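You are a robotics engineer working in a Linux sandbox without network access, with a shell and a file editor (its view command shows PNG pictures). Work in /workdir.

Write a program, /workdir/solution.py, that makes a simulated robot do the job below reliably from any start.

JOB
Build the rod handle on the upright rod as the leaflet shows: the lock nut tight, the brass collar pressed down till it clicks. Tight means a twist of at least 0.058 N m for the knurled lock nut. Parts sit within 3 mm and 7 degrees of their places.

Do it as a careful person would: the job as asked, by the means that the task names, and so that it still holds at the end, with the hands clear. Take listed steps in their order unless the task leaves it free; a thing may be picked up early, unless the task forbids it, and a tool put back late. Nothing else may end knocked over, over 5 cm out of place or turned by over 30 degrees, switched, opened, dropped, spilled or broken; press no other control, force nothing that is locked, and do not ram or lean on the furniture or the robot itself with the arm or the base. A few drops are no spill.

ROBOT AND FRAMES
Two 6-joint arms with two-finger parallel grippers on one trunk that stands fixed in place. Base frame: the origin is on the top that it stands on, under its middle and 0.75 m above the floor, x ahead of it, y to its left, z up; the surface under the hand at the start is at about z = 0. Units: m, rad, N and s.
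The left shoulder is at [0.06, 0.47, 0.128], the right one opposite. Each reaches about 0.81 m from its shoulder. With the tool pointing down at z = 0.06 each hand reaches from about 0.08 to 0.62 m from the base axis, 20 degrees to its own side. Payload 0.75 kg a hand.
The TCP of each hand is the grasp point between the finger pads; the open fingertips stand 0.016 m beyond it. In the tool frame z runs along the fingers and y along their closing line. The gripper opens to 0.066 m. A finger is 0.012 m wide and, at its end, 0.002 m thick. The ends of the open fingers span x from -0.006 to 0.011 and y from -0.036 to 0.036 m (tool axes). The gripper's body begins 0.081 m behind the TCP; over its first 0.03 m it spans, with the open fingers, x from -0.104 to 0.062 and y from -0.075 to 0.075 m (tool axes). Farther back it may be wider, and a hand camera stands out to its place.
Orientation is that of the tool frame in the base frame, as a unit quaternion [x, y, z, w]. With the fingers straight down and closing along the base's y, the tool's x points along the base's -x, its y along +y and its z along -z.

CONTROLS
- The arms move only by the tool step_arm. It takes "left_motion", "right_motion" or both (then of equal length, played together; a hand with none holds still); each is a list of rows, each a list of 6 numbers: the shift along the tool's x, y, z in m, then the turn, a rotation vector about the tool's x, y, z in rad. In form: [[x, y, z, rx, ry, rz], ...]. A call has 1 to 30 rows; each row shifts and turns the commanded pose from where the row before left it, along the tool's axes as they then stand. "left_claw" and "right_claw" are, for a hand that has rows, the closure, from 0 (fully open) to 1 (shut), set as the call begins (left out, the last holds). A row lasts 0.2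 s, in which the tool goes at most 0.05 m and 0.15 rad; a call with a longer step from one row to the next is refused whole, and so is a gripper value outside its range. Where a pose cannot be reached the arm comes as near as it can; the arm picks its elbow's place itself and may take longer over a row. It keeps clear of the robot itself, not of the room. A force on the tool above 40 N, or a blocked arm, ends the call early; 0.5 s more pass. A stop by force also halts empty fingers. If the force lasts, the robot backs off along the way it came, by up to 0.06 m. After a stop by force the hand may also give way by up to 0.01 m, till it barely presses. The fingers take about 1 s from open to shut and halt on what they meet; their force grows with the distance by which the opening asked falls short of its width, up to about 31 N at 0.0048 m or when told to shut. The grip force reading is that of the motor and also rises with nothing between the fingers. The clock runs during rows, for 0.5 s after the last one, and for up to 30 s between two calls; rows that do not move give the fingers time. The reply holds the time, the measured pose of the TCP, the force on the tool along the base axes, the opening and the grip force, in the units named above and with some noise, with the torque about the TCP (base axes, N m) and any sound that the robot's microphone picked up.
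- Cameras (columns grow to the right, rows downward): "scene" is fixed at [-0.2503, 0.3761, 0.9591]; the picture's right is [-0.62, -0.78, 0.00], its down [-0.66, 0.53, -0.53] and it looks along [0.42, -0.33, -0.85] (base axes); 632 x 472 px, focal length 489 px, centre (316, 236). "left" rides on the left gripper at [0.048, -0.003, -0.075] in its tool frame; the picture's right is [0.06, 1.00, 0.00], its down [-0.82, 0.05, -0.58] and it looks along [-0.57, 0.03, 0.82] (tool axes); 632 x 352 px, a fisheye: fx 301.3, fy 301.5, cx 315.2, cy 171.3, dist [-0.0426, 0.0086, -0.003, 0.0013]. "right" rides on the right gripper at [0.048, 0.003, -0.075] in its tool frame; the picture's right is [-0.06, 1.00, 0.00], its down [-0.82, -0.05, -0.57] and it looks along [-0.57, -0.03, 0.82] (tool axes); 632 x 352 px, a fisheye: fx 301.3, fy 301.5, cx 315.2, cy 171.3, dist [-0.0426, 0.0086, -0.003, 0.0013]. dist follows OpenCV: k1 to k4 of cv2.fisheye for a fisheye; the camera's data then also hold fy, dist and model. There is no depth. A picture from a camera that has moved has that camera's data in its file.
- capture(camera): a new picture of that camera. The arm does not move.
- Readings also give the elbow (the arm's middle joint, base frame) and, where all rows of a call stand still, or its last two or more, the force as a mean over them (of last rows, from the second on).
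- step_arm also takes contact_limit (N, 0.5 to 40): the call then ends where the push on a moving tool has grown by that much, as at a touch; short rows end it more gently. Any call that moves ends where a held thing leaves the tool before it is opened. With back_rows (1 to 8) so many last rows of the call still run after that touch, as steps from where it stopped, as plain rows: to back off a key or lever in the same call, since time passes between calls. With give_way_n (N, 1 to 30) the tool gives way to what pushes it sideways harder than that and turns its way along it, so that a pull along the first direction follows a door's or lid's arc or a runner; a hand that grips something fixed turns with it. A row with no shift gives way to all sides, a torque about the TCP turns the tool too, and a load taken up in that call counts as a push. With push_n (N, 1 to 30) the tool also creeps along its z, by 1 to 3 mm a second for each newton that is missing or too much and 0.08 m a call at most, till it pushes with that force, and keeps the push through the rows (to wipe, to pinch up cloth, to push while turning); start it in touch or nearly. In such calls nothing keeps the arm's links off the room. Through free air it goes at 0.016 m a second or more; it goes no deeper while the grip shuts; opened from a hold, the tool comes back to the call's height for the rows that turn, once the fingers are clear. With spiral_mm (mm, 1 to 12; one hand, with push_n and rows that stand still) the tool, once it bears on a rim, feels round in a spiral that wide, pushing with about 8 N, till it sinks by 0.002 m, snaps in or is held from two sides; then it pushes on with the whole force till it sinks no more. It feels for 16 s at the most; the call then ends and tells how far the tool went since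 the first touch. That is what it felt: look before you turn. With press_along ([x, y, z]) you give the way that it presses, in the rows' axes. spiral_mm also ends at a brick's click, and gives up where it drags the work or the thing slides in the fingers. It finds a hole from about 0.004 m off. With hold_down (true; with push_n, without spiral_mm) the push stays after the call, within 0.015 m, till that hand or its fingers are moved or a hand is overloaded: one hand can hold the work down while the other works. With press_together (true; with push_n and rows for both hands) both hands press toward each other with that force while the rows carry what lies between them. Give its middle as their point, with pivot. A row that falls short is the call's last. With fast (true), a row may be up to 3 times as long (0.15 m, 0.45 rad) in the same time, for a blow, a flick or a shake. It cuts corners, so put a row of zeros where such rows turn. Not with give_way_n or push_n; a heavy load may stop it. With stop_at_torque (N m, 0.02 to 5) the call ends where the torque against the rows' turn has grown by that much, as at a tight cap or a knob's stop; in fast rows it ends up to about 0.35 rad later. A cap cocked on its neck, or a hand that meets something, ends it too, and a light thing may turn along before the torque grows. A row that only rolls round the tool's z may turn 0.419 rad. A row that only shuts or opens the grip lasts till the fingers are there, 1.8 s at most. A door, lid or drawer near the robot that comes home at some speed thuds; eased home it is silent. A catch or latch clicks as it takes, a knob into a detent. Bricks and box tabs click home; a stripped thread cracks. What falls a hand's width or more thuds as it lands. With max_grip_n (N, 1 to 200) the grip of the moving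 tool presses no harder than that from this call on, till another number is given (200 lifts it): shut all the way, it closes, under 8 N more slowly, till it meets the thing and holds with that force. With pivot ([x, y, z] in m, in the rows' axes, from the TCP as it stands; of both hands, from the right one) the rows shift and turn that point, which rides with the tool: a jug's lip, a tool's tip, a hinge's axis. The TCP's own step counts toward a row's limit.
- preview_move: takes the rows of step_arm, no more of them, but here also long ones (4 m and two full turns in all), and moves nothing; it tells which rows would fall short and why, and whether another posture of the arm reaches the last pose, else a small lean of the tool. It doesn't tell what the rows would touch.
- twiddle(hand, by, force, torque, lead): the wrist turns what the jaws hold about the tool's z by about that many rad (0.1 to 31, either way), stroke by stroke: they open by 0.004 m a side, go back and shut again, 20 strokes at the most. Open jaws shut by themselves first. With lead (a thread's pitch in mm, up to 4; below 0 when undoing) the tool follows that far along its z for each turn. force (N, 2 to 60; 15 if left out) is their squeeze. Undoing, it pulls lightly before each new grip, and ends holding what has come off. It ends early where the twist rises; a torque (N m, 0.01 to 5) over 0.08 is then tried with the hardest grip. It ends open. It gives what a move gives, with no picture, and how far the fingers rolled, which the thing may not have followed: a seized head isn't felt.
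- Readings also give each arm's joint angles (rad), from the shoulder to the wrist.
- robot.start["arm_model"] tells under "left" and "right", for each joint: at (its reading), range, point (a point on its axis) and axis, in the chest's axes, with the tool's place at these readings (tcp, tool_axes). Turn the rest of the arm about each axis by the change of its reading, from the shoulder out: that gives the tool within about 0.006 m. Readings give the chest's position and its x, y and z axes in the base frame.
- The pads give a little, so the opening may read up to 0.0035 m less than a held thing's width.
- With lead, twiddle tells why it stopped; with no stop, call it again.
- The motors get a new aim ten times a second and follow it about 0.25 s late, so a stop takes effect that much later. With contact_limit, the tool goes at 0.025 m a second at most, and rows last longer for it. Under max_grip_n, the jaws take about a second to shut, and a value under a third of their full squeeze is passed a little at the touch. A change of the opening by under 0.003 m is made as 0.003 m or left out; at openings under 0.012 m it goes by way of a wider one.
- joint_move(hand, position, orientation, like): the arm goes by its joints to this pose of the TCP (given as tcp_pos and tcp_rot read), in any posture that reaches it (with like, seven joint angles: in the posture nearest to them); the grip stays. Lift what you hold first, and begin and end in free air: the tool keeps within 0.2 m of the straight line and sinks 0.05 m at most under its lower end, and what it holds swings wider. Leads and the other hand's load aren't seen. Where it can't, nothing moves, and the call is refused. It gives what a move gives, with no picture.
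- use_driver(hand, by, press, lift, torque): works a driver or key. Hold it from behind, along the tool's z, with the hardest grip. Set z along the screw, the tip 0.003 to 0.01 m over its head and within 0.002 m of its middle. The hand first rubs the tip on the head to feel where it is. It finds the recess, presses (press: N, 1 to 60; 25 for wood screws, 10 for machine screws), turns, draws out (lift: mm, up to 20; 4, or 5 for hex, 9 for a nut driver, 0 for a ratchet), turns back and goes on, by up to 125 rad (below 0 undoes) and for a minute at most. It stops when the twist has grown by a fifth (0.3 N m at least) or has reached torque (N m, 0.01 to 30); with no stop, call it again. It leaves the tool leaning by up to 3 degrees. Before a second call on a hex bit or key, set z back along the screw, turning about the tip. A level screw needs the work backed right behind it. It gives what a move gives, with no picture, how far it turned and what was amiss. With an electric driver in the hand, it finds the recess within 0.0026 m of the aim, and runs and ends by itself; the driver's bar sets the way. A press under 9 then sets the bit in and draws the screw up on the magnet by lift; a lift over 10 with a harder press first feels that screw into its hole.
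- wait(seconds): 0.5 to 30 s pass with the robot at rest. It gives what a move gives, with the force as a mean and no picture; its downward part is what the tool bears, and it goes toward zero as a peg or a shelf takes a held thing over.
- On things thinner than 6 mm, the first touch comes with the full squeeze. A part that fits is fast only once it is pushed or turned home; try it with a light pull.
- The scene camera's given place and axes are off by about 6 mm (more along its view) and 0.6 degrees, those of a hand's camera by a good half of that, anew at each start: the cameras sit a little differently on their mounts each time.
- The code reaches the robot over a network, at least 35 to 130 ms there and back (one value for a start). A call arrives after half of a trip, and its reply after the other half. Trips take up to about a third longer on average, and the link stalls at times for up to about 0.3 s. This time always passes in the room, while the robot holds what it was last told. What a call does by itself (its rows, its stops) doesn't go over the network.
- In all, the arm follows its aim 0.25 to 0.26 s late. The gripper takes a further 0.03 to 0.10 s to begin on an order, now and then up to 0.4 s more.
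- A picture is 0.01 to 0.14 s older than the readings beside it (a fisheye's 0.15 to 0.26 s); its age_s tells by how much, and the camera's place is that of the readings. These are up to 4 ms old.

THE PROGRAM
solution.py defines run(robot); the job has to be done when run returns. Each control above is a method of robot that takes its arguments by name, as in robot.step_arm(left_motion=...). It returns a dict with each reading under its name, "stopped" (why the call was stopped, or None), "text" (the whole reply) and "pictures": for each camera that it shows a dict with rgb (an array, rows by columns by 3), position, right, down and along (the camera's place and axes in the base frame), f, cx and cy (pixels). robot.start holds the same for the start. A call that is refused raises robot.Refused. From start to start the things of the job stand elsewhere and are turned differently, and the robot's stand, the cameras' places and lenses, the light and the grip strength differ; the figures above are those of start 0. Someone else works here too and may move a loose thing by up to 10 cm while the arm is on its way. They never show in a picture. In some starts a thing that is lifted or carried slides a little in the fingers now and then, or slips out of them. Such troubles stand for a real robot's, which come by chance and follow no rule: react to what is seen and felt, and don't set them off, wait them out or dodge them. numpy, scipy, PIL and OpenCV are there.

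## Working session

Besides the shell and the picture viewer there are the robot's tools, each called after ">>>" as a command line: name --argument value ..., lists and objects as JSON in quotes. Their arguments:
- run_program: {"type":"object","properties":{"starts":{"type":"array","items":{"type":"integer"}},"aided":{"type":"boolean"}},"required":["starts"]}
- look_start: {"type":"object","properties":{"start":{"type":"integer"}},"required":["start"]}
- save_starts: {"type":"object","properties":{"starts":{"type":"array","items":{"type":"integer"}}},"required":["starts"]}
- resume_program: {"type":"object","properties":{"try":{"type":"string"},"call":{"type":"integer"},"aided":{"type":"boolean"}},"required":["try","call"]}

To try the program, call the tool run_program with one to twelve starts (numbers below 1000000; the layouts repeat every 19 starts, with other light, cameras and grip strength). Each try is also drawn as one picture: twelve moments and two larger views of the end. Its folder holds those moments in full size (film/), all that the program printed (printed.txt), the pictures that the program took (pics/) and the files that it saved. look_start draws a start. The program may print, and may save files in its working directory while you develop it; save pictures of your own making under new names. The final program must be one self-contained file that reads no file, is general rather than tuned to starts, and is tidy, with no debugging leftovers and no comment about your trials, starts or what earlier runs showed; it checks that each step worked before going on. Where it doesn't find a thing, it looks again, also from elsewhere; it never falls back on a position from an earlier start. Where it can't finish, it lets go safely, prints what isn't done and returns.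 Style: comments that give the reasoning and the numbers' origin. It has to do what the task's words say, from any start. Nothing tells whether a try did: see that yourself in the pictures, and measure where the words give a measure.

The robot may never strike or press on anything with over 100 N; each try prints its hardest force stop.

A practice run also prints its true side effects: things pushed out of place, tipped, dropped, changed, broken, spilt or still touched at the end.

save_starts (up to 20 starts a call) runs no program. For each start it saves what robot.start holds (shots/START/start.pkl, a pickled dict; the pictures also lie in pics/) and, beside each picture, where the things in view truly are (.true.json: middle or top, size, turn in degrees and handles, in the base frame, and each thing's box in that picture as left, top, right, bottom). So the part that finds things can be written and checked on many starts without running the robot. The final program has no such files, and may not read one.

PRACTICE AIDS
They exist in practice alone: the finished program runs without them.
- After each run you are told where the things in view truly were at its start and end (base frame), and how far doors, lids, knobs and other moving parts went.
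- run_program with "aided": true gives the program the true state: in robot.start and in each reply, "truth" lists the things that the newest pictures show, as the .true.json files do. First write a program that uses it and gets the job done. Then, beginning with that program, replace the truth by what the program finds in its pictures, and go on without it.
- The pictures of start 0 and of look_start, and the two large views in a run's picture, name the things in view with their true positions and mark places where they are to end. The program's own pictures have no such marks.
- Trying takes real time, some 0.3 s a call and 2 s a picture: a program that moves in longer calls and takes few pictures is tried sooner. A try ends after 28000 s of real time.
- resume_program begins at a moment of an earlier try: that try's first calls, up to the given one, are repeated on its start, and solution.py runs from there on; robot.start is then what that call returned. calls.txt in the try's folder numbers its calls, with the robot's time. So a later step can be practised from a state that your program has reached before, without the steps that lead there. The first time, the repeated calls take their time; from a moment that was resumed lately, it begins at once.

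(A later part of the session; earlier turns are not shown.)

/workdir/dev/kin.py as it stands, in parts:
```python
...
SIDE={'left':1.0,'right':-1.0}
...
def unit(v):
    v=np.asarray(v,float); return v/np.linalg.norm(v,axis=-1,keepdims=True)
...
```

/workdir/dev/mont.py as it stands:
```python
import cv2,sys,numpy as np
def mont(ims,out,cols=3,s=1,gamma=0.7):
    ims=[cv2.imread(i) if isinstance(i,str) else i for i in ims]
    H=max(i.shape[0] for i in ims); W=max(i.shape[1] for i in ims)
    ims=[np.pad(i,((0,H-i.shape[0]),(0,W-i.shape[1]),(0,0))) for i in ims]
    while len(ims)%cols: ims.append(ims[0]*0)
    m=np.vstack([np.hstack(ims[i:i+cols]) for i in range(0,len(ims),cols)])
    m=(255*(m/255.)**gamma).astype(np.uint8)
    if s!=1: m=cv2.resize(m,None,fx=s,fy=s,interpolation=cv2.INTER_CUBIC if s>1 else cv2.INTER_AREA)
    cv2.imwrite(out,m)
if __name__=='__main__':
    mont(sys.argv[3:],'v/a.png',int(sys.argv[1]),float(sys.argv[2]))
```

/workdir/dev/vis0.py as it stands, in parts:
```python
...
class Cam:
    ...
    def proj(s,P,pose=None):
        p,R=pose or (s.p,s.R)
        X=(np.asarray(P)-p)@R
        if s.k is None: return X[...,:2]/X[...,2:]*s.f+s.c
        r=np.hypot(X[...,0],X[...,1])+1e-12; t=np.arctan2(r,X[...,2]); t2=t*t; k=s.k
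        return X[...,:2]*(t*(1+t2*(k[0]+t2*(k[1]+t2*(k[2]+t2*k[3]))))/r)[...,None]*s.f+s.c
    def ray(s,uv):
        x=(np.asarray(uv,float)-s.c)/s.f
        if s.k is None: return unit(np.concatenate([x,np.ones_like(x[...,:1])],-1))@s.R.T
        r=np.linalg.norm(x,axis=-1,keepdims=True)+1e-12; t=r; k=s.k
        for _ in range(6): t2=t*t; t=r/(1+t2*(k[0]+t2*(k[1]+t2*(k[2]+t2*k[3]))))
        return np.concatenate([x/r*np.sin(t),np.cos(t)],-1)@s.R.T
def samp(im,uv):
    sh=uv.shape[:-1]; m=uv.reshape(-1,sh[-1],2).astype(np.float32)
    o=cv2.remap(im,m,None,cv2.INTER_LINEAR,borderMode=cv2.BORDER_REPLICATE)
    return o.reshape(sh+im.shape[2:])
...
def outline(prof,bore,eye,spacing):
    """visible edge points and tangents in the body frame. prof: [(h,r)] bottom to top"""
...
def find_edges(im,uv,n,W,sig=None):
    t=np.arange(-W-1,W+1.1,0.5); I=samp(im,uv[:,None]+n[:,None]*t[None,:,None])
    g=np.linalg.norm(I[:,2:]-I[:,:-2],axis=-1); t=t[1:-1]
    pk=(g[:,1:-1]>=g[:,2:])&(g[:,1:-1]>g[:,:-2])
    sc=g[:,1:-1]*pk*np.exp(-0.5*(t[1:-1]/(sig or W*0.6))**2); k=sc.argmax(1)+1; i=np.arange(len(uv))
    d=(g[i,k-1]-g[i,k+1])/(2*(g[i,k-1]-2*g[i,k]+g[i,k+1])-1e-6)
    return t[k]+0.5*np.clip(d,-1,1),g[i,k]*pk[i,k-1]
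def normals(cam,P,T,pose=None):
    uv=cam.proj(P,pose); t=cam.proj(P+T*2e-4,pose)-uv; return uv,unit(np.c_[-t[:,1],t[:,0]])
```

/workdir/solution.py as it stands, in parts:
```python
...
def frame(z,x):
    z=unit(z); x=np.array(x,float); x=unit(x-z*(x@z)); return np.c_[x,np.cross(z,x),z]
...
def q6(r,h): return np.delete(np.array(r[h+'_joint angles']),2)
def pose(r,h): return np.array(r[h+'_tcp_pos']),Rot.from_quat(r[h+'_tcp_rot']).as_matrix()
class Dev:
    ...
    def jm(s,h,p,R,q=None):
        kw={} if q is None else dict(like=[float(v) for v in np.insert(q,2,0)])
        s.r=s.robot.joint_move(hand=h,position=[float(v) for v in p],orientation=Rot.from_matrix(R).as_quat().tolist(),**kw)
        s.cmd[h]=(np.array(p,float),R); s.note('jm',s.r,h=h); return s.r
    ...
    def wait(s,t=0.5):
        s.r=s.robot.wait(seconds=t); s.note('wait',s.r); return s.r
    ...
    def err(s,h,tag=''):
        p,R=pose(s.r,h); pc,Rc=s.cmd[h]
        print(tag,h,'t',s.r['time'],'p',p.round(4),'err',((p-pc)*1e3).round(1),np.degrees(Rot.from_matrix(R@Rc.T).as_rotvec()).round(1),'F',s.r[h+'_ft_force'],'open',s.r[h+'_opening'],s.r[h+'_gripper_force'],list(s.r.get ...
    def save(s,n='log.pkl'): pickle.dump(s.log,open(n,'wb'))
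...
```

View /workdir/v/a.png

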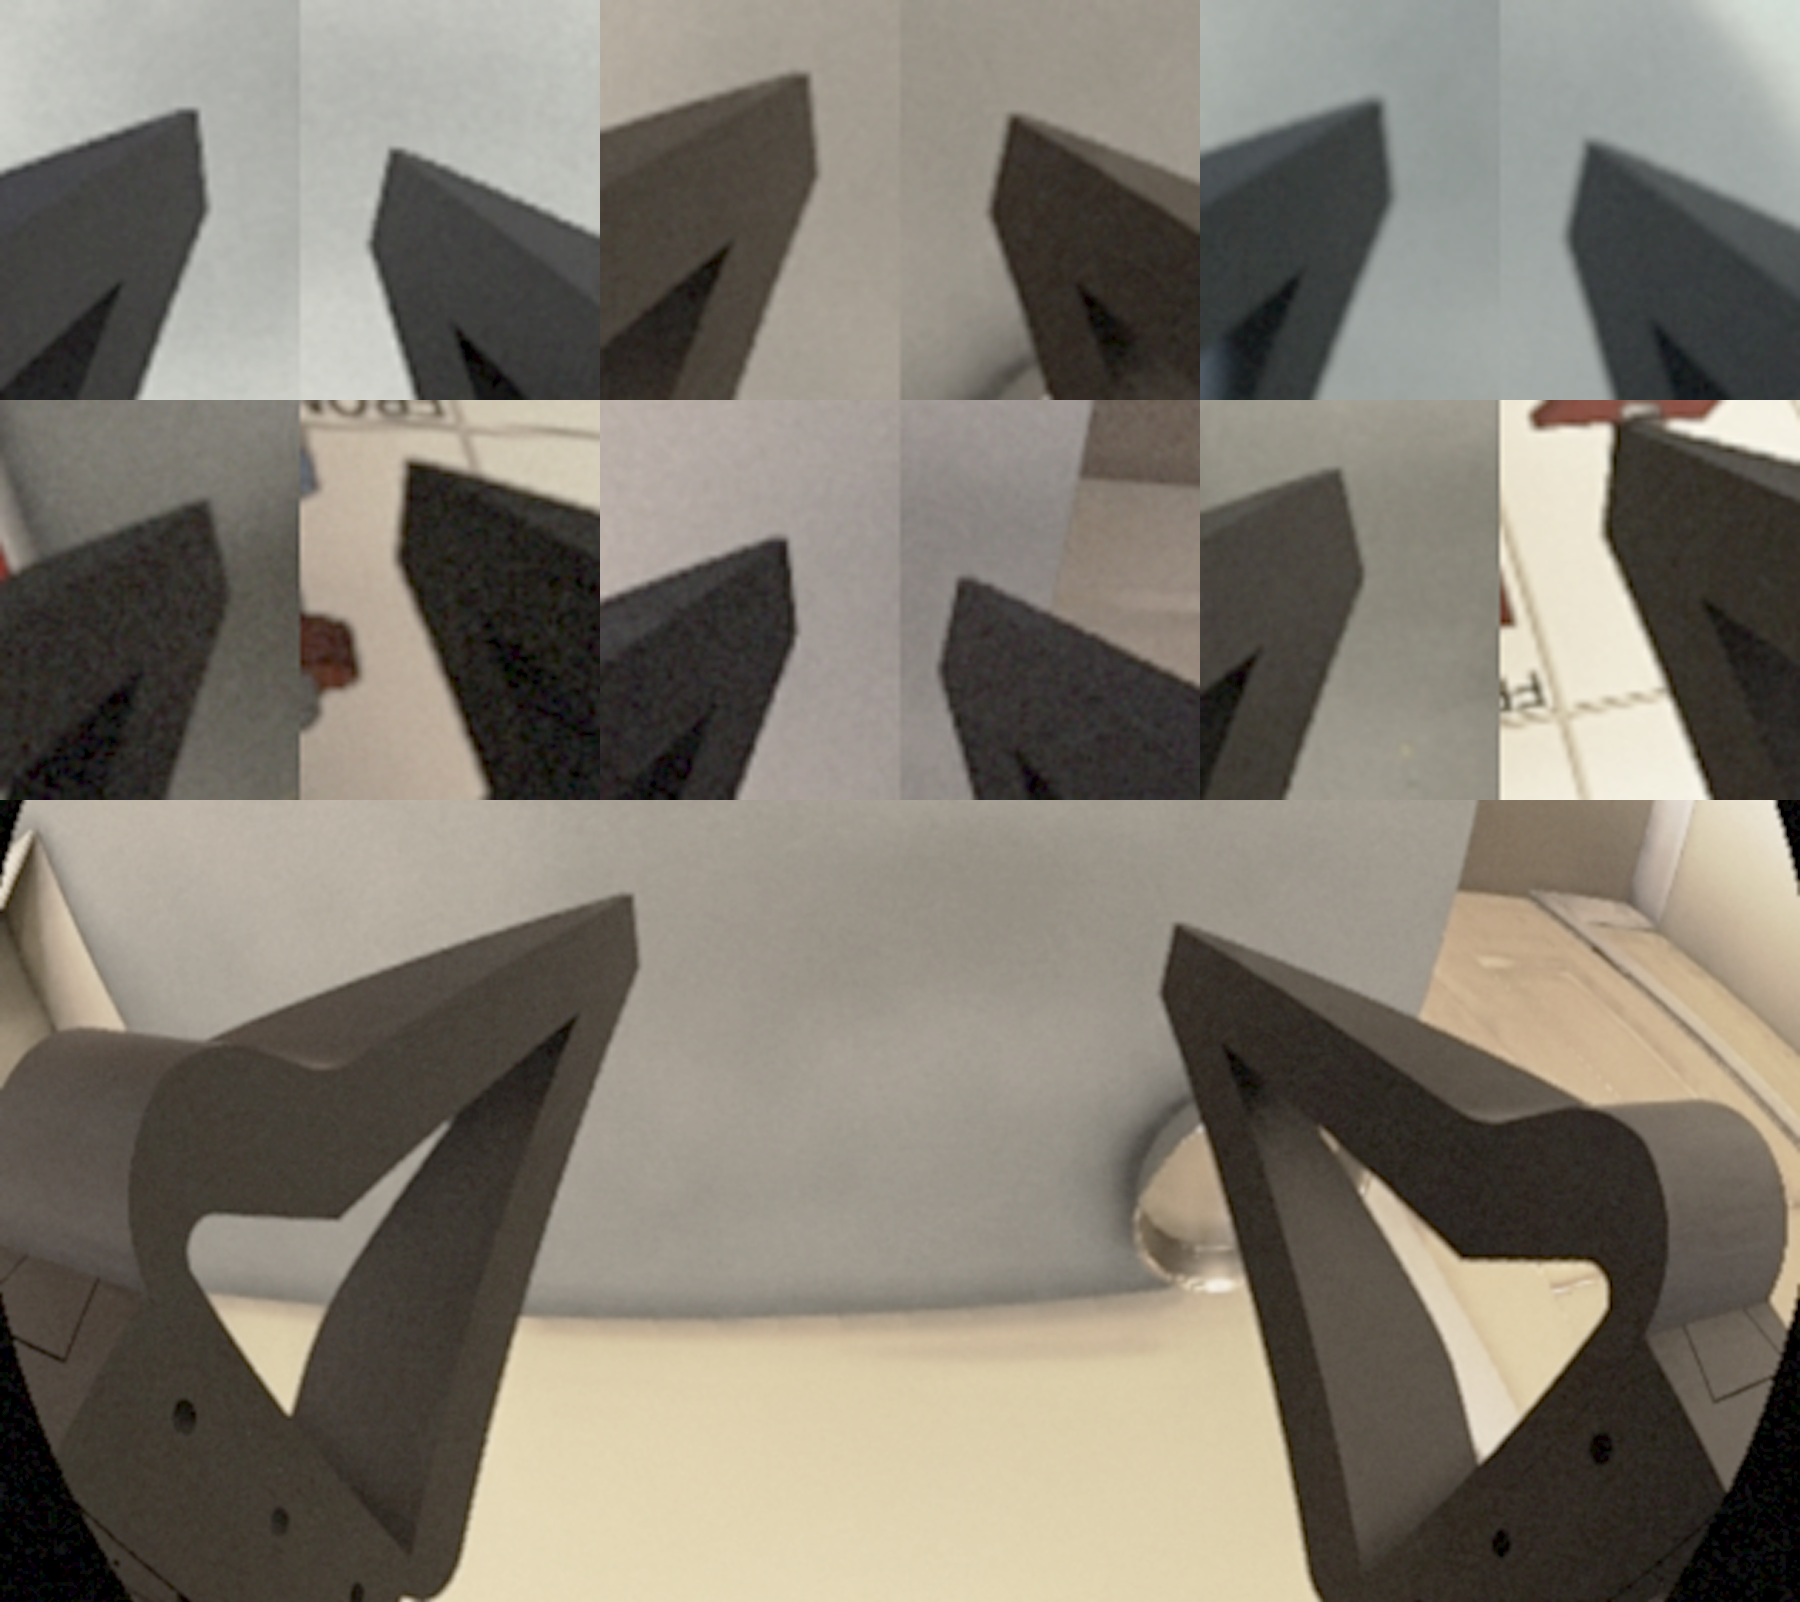

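```bash
cd /workdir && cat > dev/a4.py <<'E'
import sys; sys.path.insert(0,'dev')
from mont import mont
exec(open('dev/kin.py').read()); exec(open('dev/vis0.py').read())
np.set_printoptions(suppress=True,linewidth=200)
MOUNT={'left':(np.array([0.048,-0.0029,-0.0746]),Rot.from_rotvec([-0.4902,-0.461,1.4598]).as_matrix()),'right':(np.array([0.048,0.0029,-0.0746]),Rot.from_rotvec([-0.4688,-0.4979,1.5747]).as_matrix())}
print(MOUNT['left'][1].T.round(4),MOUNT['right'][1].T.round(4))
def cam(s,h):
    c=Cam(pickle.load(open(f'shots/{s}/start.pkl','rb'))['pictures'][h]); c.p,c.R=MOUNT[h]; return c
c=cam(3,'left')
def st(a,b):
    ra,rb=c.ray(a),c.ray(b); t=np.linalg.lstsq(np.c_[-ra,rb],[0,0.066,0])[0]; return c.p+(ra*t[0]+rb*t[1])/2
for a,b in [((221.9,102.9),(413.3,113.8)),((224,128.2),(407.7,138)),((161.5,337),(460,340.6)),((79,156),(551,178)),((116,165),(520,183))]: print(st(a,b).round(4))
V=np.array([[0.0215,0.011,-0.03],[0.005,0.002,0.016],[0.005,0,0.016],[-0.005,0,0.016],[-0.022,0,-0.04]])
def pts(V):
    P=[];T=[]
    for sg in(-1,1):
        W=V*[1,sg,1]+[0,sg*0.03303,0]
        for i,n in((0,24),(2,10),(3,24)):
            t=np.linspace(0.1,0.9,n)[:,None]; P.append(W[i]+t*(W[i+1]-W[i])); T.append(np.tile(unit(W[i+1]-W[i])*sg,(n,1)))
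    return np.vstack(P),np.vstack(T)
cams=[cam(s,h) for s in range(19) for h in SIDE]
for c in cams:
    c.im=np.log(cv2.GaussianBlur(c.rgb.astype(np.float32),(0,0),0.8)+200)*250; c.x=np.zeros(6)
    g=np.log(cv2.GaussianBlur(c.rgb.astype(np.float32).mean(2),(0,0),1.5)+15)
    P,T=pts(V); uv,n=normals(c,P,T); best=[]
    D=np.stack(np.meshgrid(*[np.arange(-10,10.1,1)]*3),-1).reshape(-1,3)*1e-3
    U=c.proj(P[None]-D[:,None]); sc=np.clip(samp(g,U+2.5*n)-samp(g,U-2.5*n),-0.4,0.4).mean(1); c.x[:3]=D[sc.argmax()]; c.sc=sc.max()
free=[(0,0),(1,1),(2,0),(2,2),(3,0),(4,0),(0,1)]
def mkV(y):
    W=V.copy()
    for k,v in zip(free,y): W[k]+=v
    W[1,0]=W[2,0];W[1,2]=W[3,2]=W[2,2]; return W
ps=lambda c,x:(c.p+x[:3],Rot.from_rotvec(x[3:]).as_matrix()@c.R)
for W in (8,6,4,2,2):
    P,T=pts(V)
    for c in cams:
        uv,c.n=normals(c,P,T,ps(c,c.x)); off,g=find_edges(c.im,uv,c.n,W); c.E=uv+c.n*off[:,None]; c.w=g>3
    def res(z):
        P,_=pts(mkV(z[:7])); X=z[7:].reshape(-1,6)
        return np.concatenate([((c.proj(P,ps(c,x))-c.E)*c.n).sum(1)*c.w for c,x in zip(cams,X)]+[X.mean(0)*2e4,(X/np.r_[[0.003]*3,[0.004]*3]*0.3).ravel()])
    z=np.r_[np.zeros(7),np.ravel([c.x for c in cams])]
    for it in range(2):
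        r=res(z); J=np.array([(res(z+1e-6*e)-r)/1e-6 for e in np.eye(len(z))]).T; w=1/(1+(r/(W/4))**2); w[-6-6*len(cams):]=1
        z-=np.linalg.solve(J.T*w@J,J.T*w@r)
    V=mkV(z[:7])
    for c,x in zip(cams,z[7:].reshape(-1,6)): c.x=x
    print(W,np.median(abs(r)))
print((V*1e3).round(2)); X=z[7:].reshape(-1,6)*1e3; print(X.std(0).round(1),abs(X).max(0).round(1)); print(X[[18,19,36,37]].round(1)); print(np.round([c.sc for c in cams],2))
E
python3 dev/a4.py
```

```text
[[ 0.0598  0.9982 -0.0005]
 [-0.8169  0.0486 -0.5747]
 [-0.5737  0.0348  0.8183]] [[-0.0601  0.9982  0.    ]
 [-0.8168 -0.0491 -0.5749]
 [-0.5738 -0.0346  0.8182]]
[0.0095 0.0006 0.018 ]
[-0.0002  0.0006  0.018 ]
[-0.012   0.0005 -0.0533]
[ 0.0303 -0.0007 -0.0483]
[ 0.0245  0.0001 -0.0418]
8 0.8311665344274699
6 0.425916846379398
4 0.17875568156616117
2 0.13911191410046972
2 0.1195582291756552
[[ 20.61  12.08 -30.  ]
 [  8.81   0.16  16.89]
 [  8.81   0.    16.89]
 [ -1.45   0.    16.89]
 [-10.92   0.   -40.  ]]
[2.3 1.6 3.5 7.7 6.3 5.6] [ 5.9  4.1  8.2 18.4 17.2 23.1]
[[ -2.7  -2.2   8.2  15.    1.9   5.2]
 [ -1.4  -1.2  -2.6  -2.3  -2.5  -3.5]
 [ -3.1   0.9   1.4   1.9  -8.5  -1. ]
 [ -5.9   2.3   5.7  -0.2 -17.2  23.1]]
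[0.27 0.25 0.24 0.26 0.23 0.27 0.24 0.22 0.24 0.26 0.28 0.23 0.26 0.22 0.27 0.27 0.26 0.25 0.22 0.26 0.21 0.24 0.25 0.25 0.23 0.25 0.26 0.26 0.23 0.23 0.25 0.25 0.27 0.28 0.23 0.26 0.24 0.21]
```

```bash
cd /workdir && mkdir -p src && cat > src/10_base.py <<'E'
"""Builds the fishing-rod handle on the upright rod, as the leaflet shows.

The arms read their own pose too coarsely for a 9 mm rod, so each hand's camera is first
located against the work board, the stand and the rod, and a model of the arm's errors is fitted
to that. Each part is then found, looked at closely, taken with a leaning hand (so that the rod
passes in front of the gripper), measured in the fingers, threaded, led down and checked.

All places are in the bench frame: its origin is on the table under the rod, z is up and y runs
along the board. Units are m, rad, N and s. A pose is a pair (position, rotation matrix).
"""
from dataclasses import dataclass

import cv2
import numpy as np
from scipy import ndimage
from scipy.optimize import least_squares
from scipy.sparse.csgraph import dijkstra
from scipy.spatial.transform import Rotation

# ---------------------------------------------------------------------------------------------
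# The kit. Sizes are measured in calibrated hand-camera pictures.
# ---------------------------------------------------------------------------------------------

# The leaflet's steps 2 to 13.
ORDER = ['rubber', 'pale', 'pale', 'dark', 'pale', 'dark', 'seat', 'hood', 'nut',
         'dark', 'pale', 'cone', 'collar']


class Shape:
    """A turned body: its outline as (height, radius) from the foot up, and its bore, in mm."""

    def __init__(self, name, outline_mm, bore_mm):
        self.name = name
        self.profile = np.array(outline_mm, float) / 1000
        self.bore = bore_mm / 1000
        self.height = self.profile[-1, 0]
        self.radius = self.profile[:, 1].max()
        self.profile[:, 0] -= self.height / 2  # heights count from the middle
        self.reversible = np.allclose(self.profile[:, 1], self.profile[::-1, 1])


SHAPES = {
    'rubber': Shape('rubber butt ring', [(0, 15.5), (12, 15.5)], 5.0),
    'pale': Shape('pale cork ring', [(0, 15), (12.7, 15)], 5.0),
    'dark': Shape('dark cork ring', [(0, 15), (12.7, 15)], 5.0),
    'seat': Shape('reel seat', [(0, 13.5), (15, 13.5), (15, 11.5), (39, 11.5), (39, 9.5),
                                (66, 9.5)], 5.0),
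    'hood': Shape('sliding hood', [(0, 13.5), (14, 13.5)], 10.0),
    'nut': Shape('knurled lock nut', [(0, 14), (11, 14)], 10.0),
    'cone': Shape('cork nose cone', [(0, 15), (8, 15), (20, 9)], 5.0),
    'collar': Shape('brass collar', [(0, 9), (9, 9)], 4.8),
}

BOARD = (0.120, 0.290, 0.010)    # half sizes along x and y, and the height of the top
STAND = (0.0541, 0.0691, 0.026)  # the same for the red plate, inside its 1 mm bevel
FLANGE_TOP = 0.034               # where the first part comes to rest
ROD_TOP, ROD_RADIUS = 0.239, 0.0045
TAPER, TIP_RADIUS = 0.0045, 0.0024

UP = np.array([0.0, 0.0, 1.0])


class Trouble(Exception):
    """A step did not work; it may be tried again."""


# ---------------------------------------------------------------------------------------------
# Geometry
# ---------------------------------------------------------------------------------------------

def norm(v):
    return np.linalg.norm(v, axis=-1)


def unit(v):
    v = np.asarray(v, float)
    return v / (norm(v)[..., None] + 1e-12)


def angle_between(a, b):
    return np.arccos(np.clip(unit(a) @ unit(b), -1, 1))


def rotation(vector):
    return Rotation.from_rotvec(vector).as_matrix()


def rotation_vector(matrix):
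    return Rotation.from_matrix(matrix).as_rotvec()


def about(axis, angle):
    """Rotation matrices about the coordinate axis 0, 1 or 2."""
    i, j = (axis + 1) % 3, (axis + 2) % 3
    m = np.zeros(np.shape(angle) + (3, 3))
    m[..., axis, axis] = 1
    m[..., i, i] = m[..., j, j] = np.cos(angle)
    m[..., j, i], m[..., i, j] = np.sin(angle), -np.sin(angle)
    return m


def frame_on(axis):
    """A rotation whose z is the given axis."""
    z = unit(axis)
    y = unit(np.cross(z, [1, 0, 0] if abs(z[0]) < 0.8 else [0, 1, 0]))
    return np.c_[np.cross(y, z), y, z]


def swing(a, b):
    """The shortest rotation that takes direction a to b."""
    return rotation(unit(np.cross(a, b)) * angle_between(a, b))


def leaning(heading, lean):
    """A hand that points toward the heading, `lean` off straight down, its camera on top."""
    return about(2, heading) @ about(1, -lean) @ about(0, np.pi)


def compose(a, b):
    return a[0] + a[1] @ b[0], a[1] @ b[1]


def inverse(a):
    return -a[1].T @ a[0], a[1].T


def nudged(pose, step):
    """The pose shifted by step[:3] and turned about its own origin by step[3:]."""
    return pose[0] + step[:3], rotation(step[3:]) @ pose[1]


def ground_height(points):
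    """The height of the table, board or stand under the points."""
    height = np.zeros(np.shape(points)[:-1])
    for half_x, half_y, top in (BOARD, STAND):
        height[(abs(points[..., 0]) < half_x) & (abs(points[..., 1]) < half_y)] = top
    return height


@dataclass(eq=False)
class Part:
    """A part's middle and axis (foot to top), and how well a picture bore that out (0 to 1)."""
    kind: str
    centre: np.ndarray
    axis: np.ndarray
    score: float = 0.0

    @property
    def shape(self):
        return SHAPES[self.kind]

    @property
    def foot(self):
        return self.centre - self.axis * self.shape.height / 2

    def moved(self, pose):
        return Part(self.kind, pose[0] + pose[1] @ self.centre, pose[1] @ self.axis, self.score)

    def rims(self):
        """Points round each corner of the outline."""
        a = np.linspace(0, 2 * np.pi, 24, endpoint=False)
        local = [np.c_[r * np.cos(a), r * np.sin(a), h + 0 * a] for h, r in self.shape.profile]
        return self.centre + np.vstack(local) @ frame_on(self.axis).T

E
cat > src/20_view.py <<'E'

# ---------------------------------------------------------------------------------------------
# Pictures, and fitting known outlines to them
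# ---------------------------------------------------------------------------------------------

def sample(image, pixels):
    """The image at fractional (column, row) places."""
    grid = pixels.reshape(-1, pixels.shape[-2], 2).astype(np.float32)
    values = cv2.remap(image, grid, None, cv2.INTER_LINEAR, borderMode=cv2.BORDER_REPLICATE)
    return values.reshape(pixels.shape[:-1] + image.shape[2:])


class View:
    """A picture with its lens and its camera's pose (axes: right, down, along)."""

    def __init__(self, picture, pose):
        self.pose = pose
        self.focal = np.array([picture['f'], picture.get('fy', picture['f'])])
        self.middle = np.array([picture['cx'], picture['cy']])
        self.fisheye = picture.get('dist')
        self.image = cv2.GaussianBlur(np.asarray(picture['rgb'], np.float32), (0, 0), 0.7)
        # In logarithms light and colour cast are mere offsets; the 12 calms the grain in the dark.
        self.log = np.log(self.image + 12)
        self.free = np.zeros(self.image.shape[:2], np.uint8)  # 0 where the view is blocked
        self.free[2:-2, 2:-2] = 1

    def _stretch(self, angle):
        return 1 + sum(k * angle ** (2 * i + 2) for i, k in enumerate(self.fisheye))

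    def project(self, points, pose=None):
        position, axes = pose or self.pose
        p = (points - position) @ axes
        if self.fisheye is None:
            return p[..., :2] / p[..., 2:] * self.focal + self.middle
        angle = np.arctan2(norm(p[..., :2]), p[..., 2])[..., None]
        return unit(p[..., :2]) * angle * self._stretch(angle) * self.focal + self.middle

    def on_plane(self, pixels, height):
        """Where the pixels' rays meet a level plane."""
        x = (np.asarray(pixels, float) - self.middle) / self.focal
        radius = norm(x)[..., None]
        angle = np.arctan(radius)
        if self.fisheye is not None:
            for _ in range(6):
                angle = radius / self._stretch(angle)
        ray = np.concatenate([unit(x) * np.sin(angle), np.cos(angle)], -1) @ self.pose[1].T
        return self.pose[0] + ray * (height - self.pose[0][2]) / np.minimum(ray[..., 2:], -1e-3)

    def scale_at(self, point):
        """Pixels per metre."""
        return self.focal[0] / norm(point - self.pose[0])

    def sees(self, pixels):
        return sample(self.free, pixels) > 0

    def silhouette(self, points, border=0):
        """A mask of the hull of the points, `border` pixels wider."""
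        hull = cv2.convexHull(np.round(self.project(points)).astype(np.int32))
        mask = cv2.fillConvexPoly(np.zeros_like(self.free), hull, 1)
        return cv2.polylines(mask, [hull], True, 1, 2 * border + 1) > 0

    def across(self, points, tangents):
        """The pixels of points on edges, and the edges' normals in the picture."""
        pixels = self.project(points)
        along = self.project(points + 2e-4 * tangents) - pixels
        return pixels, unit(np.c_[-along[:, 1], along[:, 0]])

    def nearest_edges(self, pixels, normals, reach, strength=None):
        """Looks along each normal for a strong, near edge. Gives its pixel and its strength."""
        offsets = np.arange(-reach - 0.5, reach + 0.6, 0.5)
        line = pixels[:, None] + normals[:, None] * offsets[:, None]
        half = normals[:, None] / 2
        if strength is None:
            g = norm(sample(self.image, line + half) - sample(self.image, line - half))
        else:
            g = strength(line, half)
        peaks = g[:, 1:-1] * ((g[:, 1:-1] >= g[:, 2:]) & (g[:, 1:-1] > g[:, :-2]))
        i = np.arange(len(pixels))
        k = (peaks * np.exp(-(offsets[1:-1] / reach) ** 2)).argmax(1) + 1
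        vertex = (g[i, k - 1] - g[i, k + 1]) / (2 * (g[i, k - 1] + g[i, k + 1]) - 4 * g[i, k] - 1e-6)
        found = pixels + normals * (offsets[k] + 0.5 * np.clip(vertex, -1, 1))[:, None]
        return found, peaks[i, k - 1] * self.sees(found) * self.sees(pixels)


EDGE = 4.0  # grey levels per pixel; the cameras' grain stays below this


def fit_step(pixels_of, found, normals, tolerance, prior):
    """A robust least-squares step that brings model edges onto found ones.

    pixels_of(step) gives the model's pixels and prior(step) the other residuals, in standard
    deviations. Returns the step and the information that the edges alone give about it."""
    def misses(step):
        return ((pixels_of(step) - found) * normals).sum(1) / tolerance

    zero = np.zeros(6)
    miss, pull = misses(zero), prior(zero)
    slope = np.array([misses(e) - miss for e in np.eye(6) * 1e-6]).T / 1e-6
    pull_slope = np.array([prior(e) - pull for e in np.eye(6) * 1e-6]).T / 1e-6
    step = zero
    for softness in (9, 4, 1, 1, 1):
        weighted = slope.T / (1 + (miss + slope @ step) ** 2 / softness)
        step = -np.linalg.solve(weighted @ slope + pull_slope.T @ pull_slope,
                                weighted @ miss + pull_slope.T @ pull)
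    return step, weighted @ slope


def visible(profile, bore, eye, points):
    """Which points on a turned body the body itself does not hide (all in its own frame)."""
    way = points[:, None] + unit(eye - points)[:, None] * np.geomspace(4e-4, 0.1, 22)[:, None]
    radius = norm(way[..., :2])
    wall = np.interp(way[..., 2], profile[:, 0], profile[:, 1], 0, 0)
    return ~((radius < wall - 2e-5) & (radius > bore + 2e-5)).any(1)


def turned_edges(profile, bore, eye, spacing):
    """Points and tangents of the rims and flanks that an eye sees of a turned body."""
    points, tangents = [], []
    mouths = [(profile[0, 0], bore), (profile[-1, 0], bore)] if bore else []
    for h, r in list(profile) + mouths:
        a = np.linspace(0, 2 * np.pi, max(10, int(2 * np.pi * r / spacing)), endpoint=False)
        points.append(np.c_[r * np.cos(a), r * np.sin(a), h + 0 * a])
        tangents.append(np.c_[-np.sin(a), np.cos(a), 0 * a])
    aside = norm(eye[:2]) + 1e-9
    for (h0, r0), (h1, r1) in zip(profile, profile[1:]):
        if h1 == h0:
            continue
        grazing = (r0 + (r1 - r0) / (h1 - h0) * (eye[2] - h0)) / aside
        if abs(grazing) > 0.97:
            continue
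        count = max(1, int((h1 - h0) * aside / norm(eye - UP * (h0 + h1) / 2) / spacing))
        for a in np.arctan2(eye[1], eye[0]) + np.array([-1, 1]) * np.arccos(grazing):
            out = np.array([np.cos(a), np.sin(a), 0])
            low, run = out * r0 + UP * h0, out * (r1 - r0) + UP * (h1 - h0)
            points.append(low + run * (np.arange(count)[:, None] + 0.5) / count)
            tangents.append(np.tile(unit(run), (count, 1)))
    points, tangents = np.vstack(points), np.vstack(tangents)
    seen = visible(profile, bore, eye, points)
    return points[seen], tangents[seen]


def plate_edges(plate, spacing):
    """Points round the top of the board or the stand, and their outward directions."""
    points, outward = [], []
    for axis, sign in ((0, 1), (0, -1), (1, 1), (1, -1)):
        run = np.arange(0.008 - plate[1 - axis], plate[1 - axis] - 0.007, spacing)[:, None]
        out = np.eye(3)[axis] * sign
        points.append(out * plate[axis] + np.eye(3)[1 - axis] * run + UP * plate[2])
        outward.append(np.tile(out, (len(run), 1)))
    return np.vstack(points), np.vstack(outward)


def bench_edges(view, reach, bare_from):
    """Matches of the board's, the stand's and the rod's edges: points, pixels and normals."""
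    warmth = view.log[..., 0] - view.log[..., 2]
    red = view.image[..., 0]
    eye = view.pose[0]
    matches = []
    # Outward, the blue board gives way to the warmer table and the red stand to the blue board.
    for plate, spacing, sign, least in ((BOARD, 0.005, 1, 0.2), (STAND, 0.003, -1, 0.5)):
        points, outward = plate_edges(plate, spacing)
        if plate is BOARD and reach < 10:  # its dark flank blurs the edges that face the camera
            averted = ((eye - points) * outward).sum(1) < 0
            points, outward = points[averted], outward[averted]

        def strength(line, half):
            change = sample(warmth, line + 8 * half) - sample(warmth, line - 8 * half)
            step = sample(red, line + half) - sample(red, line - half)
            return np.maximum(sign * step, 0) * (sign * change > least)

        pixels, normals = view.across(points, np.cross(UP, outward))
        matches.append((points, normals, *view.nearest_edges(pixels, normals, reach, strength)))
    if reach < 10 and bare_from < ROD_TOP - 2 * TAPER:
        rod = np.array([(bare_from, ROD_RADIUS), (ROD_TOP - TAPER, ROD_RADIUS),
                        (ROD_TOP, TIP_RADIUS)])
        points, tangents = turned_edges(rod, 0, eye, 0.0008)
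        keep = (points[:, 2] > ROD_TOP - 0.04) | (np.arange(len(points)) % 3 == 0)
        keep &= points[:, 2] > bare_from + 0.002
        pixels, normals = view.across(points[keep], tangents[keep])
        matches.append((points[keep], normals, *view.nearest_edges(pixels, normals, reach)))
    points, normals, found, strengths = (np.concatenate(m) for m in zip(*matches))
    good = strengths > EDGE
    return points[good], found[good], normals[good]


def locate_camera(view, doubt, bare_from):
    """Corrects the view's pose against the bench. `doubt` is how far off (m) it may be; its
    turn may be off by 3 rad per metre of that. Returns the edges' information and number."""
    guess = view.pose
    spread = np.repeat([doubt, 3 * doubt], 3)
    for reach in [r for r in (50, 35, 22, 12) if r < doubt * 4000] + [8, 6, 4, 2.5, 2]:
        points, found, normals = bench_edges(view, reach, bare_from)
        so_far = np.r_[view.pose[0] - guess[0], rotation_vector(view.pose[1] @ guess[1].T)]
        # Neighbouring edge points err alike, so the guess counts three times as sure as it is.
        step, information = fit_step(lambda s: view.project(points, nudged(view.pose, s)), found,
                                     normals, reach / 4, lambda s: 3 * (so_far + s) / spread)
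        view.pose = nudged(view.pose, step)
    on_edge = abs(((view.project(points) - found) * normals).sum(1)) < 0.8
    return information / 9, int(on_edge.sum())


# A finger in the hand's frame, with y counted outward from its gripping face (from the hand
# cameras' pictures; the task gives the tip's z): the corners of its blade and of its knuckle.
FINGER_BACK, FINGER_TIP_TOP = (0.0199, 0.0121, -0.0309), (0.0081, 0.0, 0.016)
FINGER_TIP_LOW, FINGER_BELLY = (-0.0022, 0.0, 0.016), (-0.0116, 0.0, -0.0409)
FINGER_BLADE = [FINGER_BACK, FINGER_TIP_TOP, FINGER_TIP_LOW, FINGER_BELLY, (-0.016, 0, -0.065),
                (0.024, 0.016, -0.045), (0.02, 0, -0.065)]
FINGER_KNUCKLE = [(0.024, 0, -0.043), (0.0305, 0, -0.05), (0.0305, 0.02, -0.05),
                  (0.02, 0.03, -0.075), (-0.016, 0, -0.065), (0, 0.02, -0.085)]


def finger_points(corners, opening, side):
    return (np.array(corners) + [0, opening / 2, 0]) * [1, side, 1]


def locate_on_hand(views, opening):
    """The camera's place in the hand's frame, from the dark outline of the open fingers.
    The views come with the camera's nominal pose in that frame."""
    points, tangents = [], []
    for side in (-1, 1):
        corners = finger_points(FINGER_BLADE[:4], opening, side)
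        for a, b, count in zip(corners, corners[1:], (20, 12, 20)):
            points.append(a + (b - a) * np.linspace(0.1, 0.9, count)[:, None])
            tangents.append(np.tile(unit(b - a) * side, (count, 1)))
    points, tangents = np.vstack(points), np.vstack(tangents)
    view = views[0]
    view.image = np.mean([v.image for v in views], axis=0)  # only the fingers stay sharp
    grey = np.log(cv2.GaussianBlur(view.image.mean(2), (0, 0), 1.3) + 15)
    normals = view.across(points, tangents)[1]
    # The mounts are off by about 3 mm along each axis; search four times that.
    shifts = np.stack(np.meshgrid(*[np.arange(-12, 13) / 1000] * 3), -1).reshape(-1, 3)
    pixels = view.project(points - shifts[:, None])
    contrast = sample(grey, pixels + 2.5 * normals) - sample(grey, pixels - 2.5 * normals)
    view.pose = (view.pose[0] + shifts[np.clip(contrast, -0.4, 0.4).mean(1).argmax()], view.pose[1])
    for reach in (4, 3, 2):
        pixels, normals = view.across(points, tangents)
        found = view.nearest_edges(pixels, normals, reach)[0]
        step = fit_step(lambda s: view.project(points, nudged(view.pose, s)), found, normals,
                        reach / 4, lambda s: s / np.repeat([0.003, 1e-5], 3))[0]
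        view.pose = nudged(view.pose, step)
    return view.pose


def find_bench(picture):
    """The bench's pose in the robot's base frame, to about 1 cm, from the scene camera."""
    axes = np.c_[picture['right'], picture['down'], picture['along']]
    view = View(picture, (np.array(picture['position']), axes))
    cell = 0.002
    x, y = np.meshgrid(np.arange(-0.05, 0.55, cell), np.arange(-0.6, 0.6, cell), indexing='ij')
    places = np.stack([x, y, 0 * x + STAND[2]], -1)
    top_down = sample(view.log, view.project(places))
    warmth = top_down[..., 0] - top_down[..., 2]
    redness = top_down[..., 0] - top_down[..., 1]
    # The stand is the rectangle of its size that is redder and warmer than what borders it.
    u, v = np.meshgrid(*[np.arange(-55, 56) * cell] * 2, indexing='ij')
    best = (0.0, None)
    for turn in np.radians(np.arange(-30, 31, 2)):
        local = np.stack([u, v, 0 * u], -1) @ about(2, turn)
        beyond = np.maximum(abs(local[..., 0]) - STAND[0], abs(local[..., 1]) - STAND[1])
        inner, outer = (beyond < 0) & (beyond > -0.02), (beyond > 0) & (beyond < 0.02)
        fit = cv2.filter2D(warmth + redness, -1, inner / inner.sum() - outer / outer.sum())
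        i = np.unravel_index(fit.argmax(), fit.shape)
        best = max(best, (fit[i], (places[i] * [1, 1, 0], about(2, turn))), key=lambda b: b[0])
    if best[0] < 0.8:  # the stand scores about 2
        raise Trouble('the rod stand is not in view')
    return best[1]

E
cat > src/40_arm.py <<'E'

# ---------------------------------------------------------------------------------------------
# The arms
# ---------------------------------------------------------------------------------------------

# Link lengths from robot.start['arm_model'].
SHOULDER = np.array([0.06, 0.47, 0.128])
UPPER_ARM, FOREARM, WRIST_TO_TCP = np.array([0.0595, 0.0, 0.30]), 0.30, 0.20
# The joints' ranges less a margin. The elbow stays bent, since a stretched arm reads its friction
# as a large force, and the wrist bends to one side only, which keeps it off its singularity.
JOINT_LOW = np.array([-2.6, -1.6, 0.55, -2.93, 0.2, -2.93])
JOINT_HIGH = np.array([2.6, 1.15, 3.02, 2.93, 2.12, 2.93])
FULL_OPENING = 0.066
# The cameras' nominal mounts (task text): position and rotation vector in the tool frame.
MOUNTS = {'left': ([0.048, -0.0029, -0.0746], [-0.4902, -0.4610, 1.4598]),
          'right': ([0.048, 0.0029, -0.0746], [-0.4688, -0.4979, 1.5747])}
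# Friction: half of the way that a joint's command goes on reversing before the joint follows.
PLAY = np.array([2.5, 15.0, 6.0, 3.0, 3.5, 3.0]) / 1000
# Expected size of what the calibration finds: the joints' zeros, their sag per metre of
# overhang, the base's place, and the camera's place and turn on its mount.
ERROR_SPREAD = np.repeat([0.04, 0.02, 0.015, 0.002, 0.004, 0.006], [6, 6, 2, 1, 3, 3])


class Arm:
    """One arm: its kinematics, its calibration and its moves. Poses are those of the fingers."""

    def __init__(self, robot, name, base):
        self.robot, self.name, self.base = robot, name, base
        self.side = 1 if name == 'left' else -1
        self.shoulder = SHOULDER * [1, self.side, 1]
        self.mount = (np.array(MOUNTS[name][0]), rotation(MOUNTS[name][1]))
        self.camera_on_hand = self.mount
        self.errors = np.zeros(len(ERROR_SPREAD))
        self.sightings = []  # (joints, camera position, camera axes, weight)
        self.touch_up = (np.zeros(3), np.eye(3))  # what the last picture adds to the model
        self.slack = np.zeros(6)  # where each joint's command stands within its play
        self.held = None  # the part in the fingers, in the hand's frame
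        self.heard = ''
        self.read(robot.start)
        self.aim = self.joints.copy()

    # Kinematics -------------------------------------------------------------------------------

    def chain(self, q):
        """TCP, tool axes, elbow and wrist in the base frame, for one or many postures."""
        q, mirror = np.moveaxis(q, -1, 0), -self.side
        axes = about(2, mirror * q[0]) @ about(1, q[1])
        elbow = self.shoulder + axes @ UPPER_ARM
        axes = axes @ about(1, q[2])
        wrist = elbow + axes[..., 2] * FOREARM
        axes = axes @ about(2, mirror * q[3]) @ about(1, q[4]) @ about(2, mirror * q[5])
        return wrist + axes[..., 2] * WRIST_TO_TCP, axes, elbow, wrist

    def unchain(self, tcp, axes):
        """The inverse of chain; out of reach, the elbow comes out stretched."""
        mirror, upper = -self.side, norm(UPPER_ARM)
        crook = np.arctan2(UPPER_ARM[0], UPPER_ARM[2])
        w = tcp - axes[:, 2] * WRIST_TO_TCP - self.shoulder
        bend = np.arccos(np.clip((w @ w - upper ** 2 - FOREARM ** 2) / (2 * upper * FOREARM), -1, 1))
        heading = np.arctan2(w[1], w[0])
        pitch = (np.arctan2(norm(w[:2]), w[2])
                 - np.arctan2(FOREARM * np.sin(bend), upper + FOREARM * np.cos(bend)))
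        m = (about(2, heading) @ about(1, pitch + bend)).T @ axes
        return np.array([mirror * heading, pitch - crook, bend + crook,
                         mirror * np.arctan2(m[1, 2], m[0, 2]), np.arccos(np.clip(m[2, 2], -1, 1)),
                         mirror * np.arctan2(m[2, 1], -m[2, 0])])

    @staticmethod
    def _misreading(q, errors):
        """How far the joints truly are from their readings: a zero error and a sag."""
        forearm = q[..., 1] + q[..., 2]
        s, c = np.sin(forearm), np.cos(forearm)
        s3, c3, s4, c4 = np.sin(q[..., 3]), np.cos(q[..., 3]), np.sin(q[..., 4]), np.cos(q[..., 4])
        elbow = FOREARM * s + WRIST_TO_TCP / 3 * (s * c4 + c * s4 * c3)
        overhang = np.stack([0 * s, 0.45 * np.sin(q[..., 1] + 0.2) + elbow, elbow,
                             -WRIST_TO_TCP * s * s4 * s3, WRIST_TO_TCP * (c * s4 + s * c4 * c3),
                             0 * s], -1)
        return errors[:6] + errors[6:12] * overhang

    def camera_model(self, q, errors):
        tcp, axes = self.chain(q + self._misreading(q, errors))[:2]
        position, turn = nudged(self.mount, errors[15:])
        return ((tcp + axes @ position) @ self.base[1].T + self.base[0] + errors[12:15],
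                self.base[1] @ axes @ turn)

    def hand(self, q=None):
        """The hand's true pose now, or at the given joint readings."""
        position, axes = compose(self.camera_model(self.joints if q is None else q, self.errors),
                                 inverse(self.camera_on_hand))
        return position @ self.touch_up[1].T + self.touch_up[0], self.touch_up[1] @ axes

    def solve(self, pose):
        """The joint readings at which the hand truly has this pose, or None."""
        base = compose(self.touch_up, (self.base[0] + self.errors[12:15], self.base[1]))
        camera = compose(inverse(base), compose(pose, self.camera_on_hand))
        q = true = self.unchain(*compose(camera, inverse(nudged(self.mount, self.errors[15:]))))
        for _ in range(2):
            q = true - self._misreading(q, self.errors)
        return q if np.all(q > JOINT_LOW) and np.all(q < JOINT_HIGH) else None

    def line(self, start, end, step):
        """Postures along the straight way between two poses, or None."""
        turn = rotation_vector(end[1] @ start[1].T)
        count = int(max(norm(end[0] - start[0]) / step, norm(turn) / 0.08)) + 1
        way = [self.solve(nudged(start, np.r_[end[0] - start[0], turn] * t))
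               for t in np.arange(1, count + 1) / count]
        if any(q is None for q in way) or np.any(abs(np.diff(way, axis=0)) > 1):
            return None
        return np.array(way)

    # Seeing -----------------------------------------------------------------------------------

    def look(self, bare_from, doubt=0.0015, picture=None):
        """Takes a picture, locates it on the bench and improves the arm's model with it."""
        if picture is None:
            picture = self.snap()
        view = View(picture, self.camera_model(self.joints, self.errors))
        hand = compose(view.pose, inverse(self.camera_on_hand))
        for corners in (FINGER_BLADE, FINGER_KNUCKLE):
            for side in (-1, 1):
                finger = finger_points(corners, self.opening, side) @ hand[1].T + hand[0]
                view.free[view.silhouette(finger, 3)] = 0
        rows, columns = np.indices(view.free.shape)
        view.free[np.hypot(columns - view.middle[0], rows - view.middle[1]) > 305] = 0  # lens rim
        unblocked = view.free.copy()
        if self.held:
            view.free[view.silhouette(self.held.moved(hand).rims(), 6)] = 0
        information, view.matches = locate_camera(view, doubt, bare_from)
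        view.free = unblocked
        if view.matches > 40:
            # The model itself is good to about 0.5 mm and 1.5 mrad.
            spread = (np.linalg.inv(information + np.eye(6))
                      + np.diag(np.repeat([0.0005, 0.0015], 3) ** 2))
            weight = np.linalg.cholesky(np.linalg.inv(spread)).T
            self.sightings.append((self.joints, *view.pose, weight))
            self._calibrate()
        self.touch_up = compose(view.pose, inverse(self.camera_model(self.joints, self.errors)))
        return view

    def snap(self):
        self.read(self.robot.wait(seconds=0.5))  # pictures are up to 0.26 s old
        return self.robot.capture(camera=self.name)['pictures'][self.name]

    def _calibrate(self):
        q, positions, axes, weights = (np.array(column) for column in zip(*self.sightings))

        def residuals(errors):
            position, turn = self.camera_model(q, errors)
            miss = np.c_[position - positions, rotation_vector(turn @ axes.transpose(0, 2, 1))]
            return np.r_[(weights @ miss[..., None]).ravel(), errors / ERROR_SPREAD]

        self.errors = least_squares(residuals, self.errors, x_scale=ERROR_SPREAD, loss='soft_l1',
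                                    f_scale=2, max_nfev=25).x

    # Moving -----------------------------------------------------------------------------------

    def read(self, reply):
        axes = Rotation.from_quat(reply[self.name + '_tcp_rot']).as_matrix()
        # The TCP is read more finely than the joints are.
        self.joints = self.unchain(np.array(reply[self.name + '_tcp_pos']), axes)
        self.opening = reply[self.name + '_opening']
        self.reply = reply

    def send(self, aims, **options):
        """Commands these joint aims, one a row, or more rows where one would be too long."""
        rows = []
        for aim in aims:
            count = 0
            while True:
                count += 1
                tcp, axes = self.chain(np.linspace(self.aim, aim, count + 1))[:2]
                back = axes[:-1].transpose(0, 2, 1)
                shifts = (back @ np.diff(tcp, axis=0)[..., None])[..., 0]
                turns = rotation_vector(back @ axes[1:])
                if norm(shifts).max() < 0.045 and norm(turns).max() < 0.145:
                    break
            rows += np.c_[shifts, turns].tolist()
            self.aim = aim
        for i in range(0, len(rows), 30):
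            self.read(self.robot.step_arm(**{self.name + '_motion': rows[i:i + 30]}, **options))
            if self.reply['stopped']:
                self.restart()
                raise Trouble('the arm stopped: ' + str(self.reply['stopped']))

    def restart(self):
        """After a stop or a skill of the robot's own, the command goes on from where it stands."""
        self.aim, self.slack = self.joints.copy(), np.zeros(6)

    def follow(self, way, **options):
        """Goes through the postures, taking up each joint's play where it reverses."""
        aims, aim, last, slack = [], self.aim, self.joints, self.slack
        for q in way:
            wanted = np.where(abs(q - last) > 3e-4, np.sign(q - last) * PLAY, slack)
            aim = aim + (q - last) + (wanted - slack)
            aims.append(aim)
            last, slack = q, wanted
        self.send(aims, **options)
        self.slack = np.clip(slack + last - self.joints, -PLAY, PLAY)

    def glide(self, pose, step=0.015, **options):
        """Goes straight to the pose, `step` a row."""
        way = self.line(self.hand(), pose, step)
        if way is None:
            raise Trouble('a straight move is out of reach')
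        self.follow(way, **options)

    def settle(self, pose, point, within, tries=8):
        """Brings a point of the hand to where the pose has it, `within` (x, y, z). The last
        millimetres are left to the joints with little friction, at the cost of a slight turn."""
        goal = pose[0] + pose[1] @ point

        def miss(q):
            position, axes = self.hand(q)
            return np.r_[(position + axes @ point - goal) / within,
                         rotation_vector(axes @ pose[1].T) / 0.02]

        for _ in range(tries):
            now = miss(self.joints)
            if abs(now).max() < 1:
                return True
            slope = np.array([miss(self.joints + e) - now for e in np.eye(6) * 1e-5]).T / 1e-5
            step = -np.linalg.solve(slope.T @ slope + np.diag((PLAY / 1.2e-4) ** 2), slope.T @ now)
            step[abs(step) < PLAY / 8] = 0
            self.follow([self.joints + 0.8 * step])
        return abs(miss(self.joints)).max() < 1

    def grip(self, opening, **options):
        """Sets the fingers and waits for them: about 1 s, and up to 0.5 s till they begin."""
        closure = float(np.clip(1 - opening / FULL_OPENING, 0, 1))
        self.send([self.aim] * 5, **{self.name + '_claw': closure}, **options)

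E
cat > src/50_room.py <<'E'

# ---------------------------------------------------------------------------------------------
# Keeping clear of things
# ---------------------------------------------------------------------------------------------

# The hand as balls (x, y, z, radius) in its own frame, from the task's extents and side views.
HAND_BALLS = np.array(
    [(0.052, 0, -0.079, 0.013), (0.03, 0, -0.088, 0.012)]  # camera and its stalk
    + [(x, y, -0.093, 0.02) for x in (-0.016, 0.016) for y in (-0.06, -0.03, 0, 0.03, 0.06)]
    + [(x, y, z, 0.016) for x, z in ((-0.09, -0.115), (-0.06, -0.13)) for y in (-0.015, 0.015)]
    + [(0, 0, -0.13, 0.036), (0, 0, -0.165, 0.036), (0, 0, -0.2, 0.042)])
# A finger likewise, with y counted outward from its gripping face.
FINGER_BALLS = np.array(
    [(x, 0.001, 0.0145, 0.0015) for x in (-0.001, 0.007)]
    + [(x, 0.002, 0.005, 0.003) for x in (-0.001, 0.008)]
    + [(x, 0.003, -0.008, 0.005) for x in (-0.002, 0.010)]
    + [(x, 0.005, -0.025, 0.008) for x in (-0.003, 0.012)]
    + [(x, 0.008, -0.05, 0.013) for x in (-0.005, 0.018)] + [(0.003, 0.008, -0.07, 0.018)])
TRAVEL_GAP = 0.025  # a travelling hand strays up to 1.5 cm from its way


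def to_upright(points, centre, radius, top):
    """Distance to a cylinder that stands on the table."""
    aside, above = norm(points[..., :2] - centre[:2]) - radius, points[..., 2] - top
    return np.where((aside > 0) & (above > 0), np.hypot(aside, above), np.maximum(aside, above))


def to_segment(points, a, b):
    t = np.clip(((points - a) * (b - a)).sum(-1) / ((b - a) ** 2).sum(-1), 0, 1)
    return norm(points - a - t[..., None] * (b - a))


class Room:
    """What is known to stand about, and ways round it."""

    def __init__(self, base):
        self.base = base
        self.loose = []          # parts that lie about
        self.top = FLANGE_TOP    # of what is on the rod
        self.leaflet = None      # the middle of its foot, and the way that it leans back

    def clearance(self, arm, q, opening, fingers=True, spare=None, rod=True):
        """The least gap between the arm in each posture and anything but the part `spare`."""
        position, axes = arm.hand(q)
        balls = [HAND_BALLS]
        if fingers:
            balls += [np.c_[finger_points(FINGER_BALLS[:, :3], opening, side), FINGER_BALLS[:, 3]]
                      for side in (-1, 1)]
        if fingers and arm.held:
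            balls += [np.r_[arm.held.centre + arm.held.axis * 0.7 * h, r][None]
                      for h, r in arm.held.shape.profile]
        balls = np.vstack(balls)
        hand = position[:, None] + balls[:, :3] @ axes.transpose(0, 2, 1)
        elbow, wrist = (p[:, None] @ self.base[1].T + self.base[0] for p in arm.chain(q)[2:])
        points = np.concatenate([hand, wrist + (elbow - wrist) * np.c_[[0.15, 0.3, 0.5, 0.7]]], 1)
        gaps = [points[..., 2]]
        for plate in (BOARD, STAND):
            beyond = abs(points) - plate
            gaps.append(norm(np.maximum(beyond, 0)) + np.minimum(beyond.max(-1), 0))
        if rod:
            gaps += [to_upright(points, 0 * UP, ROD_RADIUS, ROD_TOP),
                     to_upright(points, 0 * UP, 0.016, self.top)]
        # The trunk's foot and mast, then each arm's base plate and first link (scene pictures).
        gaps += [to_upright(points, self.base[0], r, top) for r, top in ((0.055, 0.11), (0.035, 2))]
        for side in (-1, 1):
            shoulder = self.base[0] + self.base[1] @ (SHOULDER * [1, side, 1])
            gaps += [to_upright(points, shoulder, r, top) for r, top in ((0.11, 0.015), (0.065, 0.17))]
        for part in self.loose:
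            if part is not spare:
                local = (points - part.centre) @ frame_on(part.axis)
                gaps.append(to_upright(abs(local), 0 * UP, part.shape.radius, part.shape.height / 2))
        if self.leaflet:
            gaps.append(to_leaflet(points, self.leaflet))
        least = (np.min(gaps, axis=0) - np.r_[balls[:, 3], [0.04] * 4]).min(1)
        shoulder = self.base[0] + self.base[1] @ arm.shoulder
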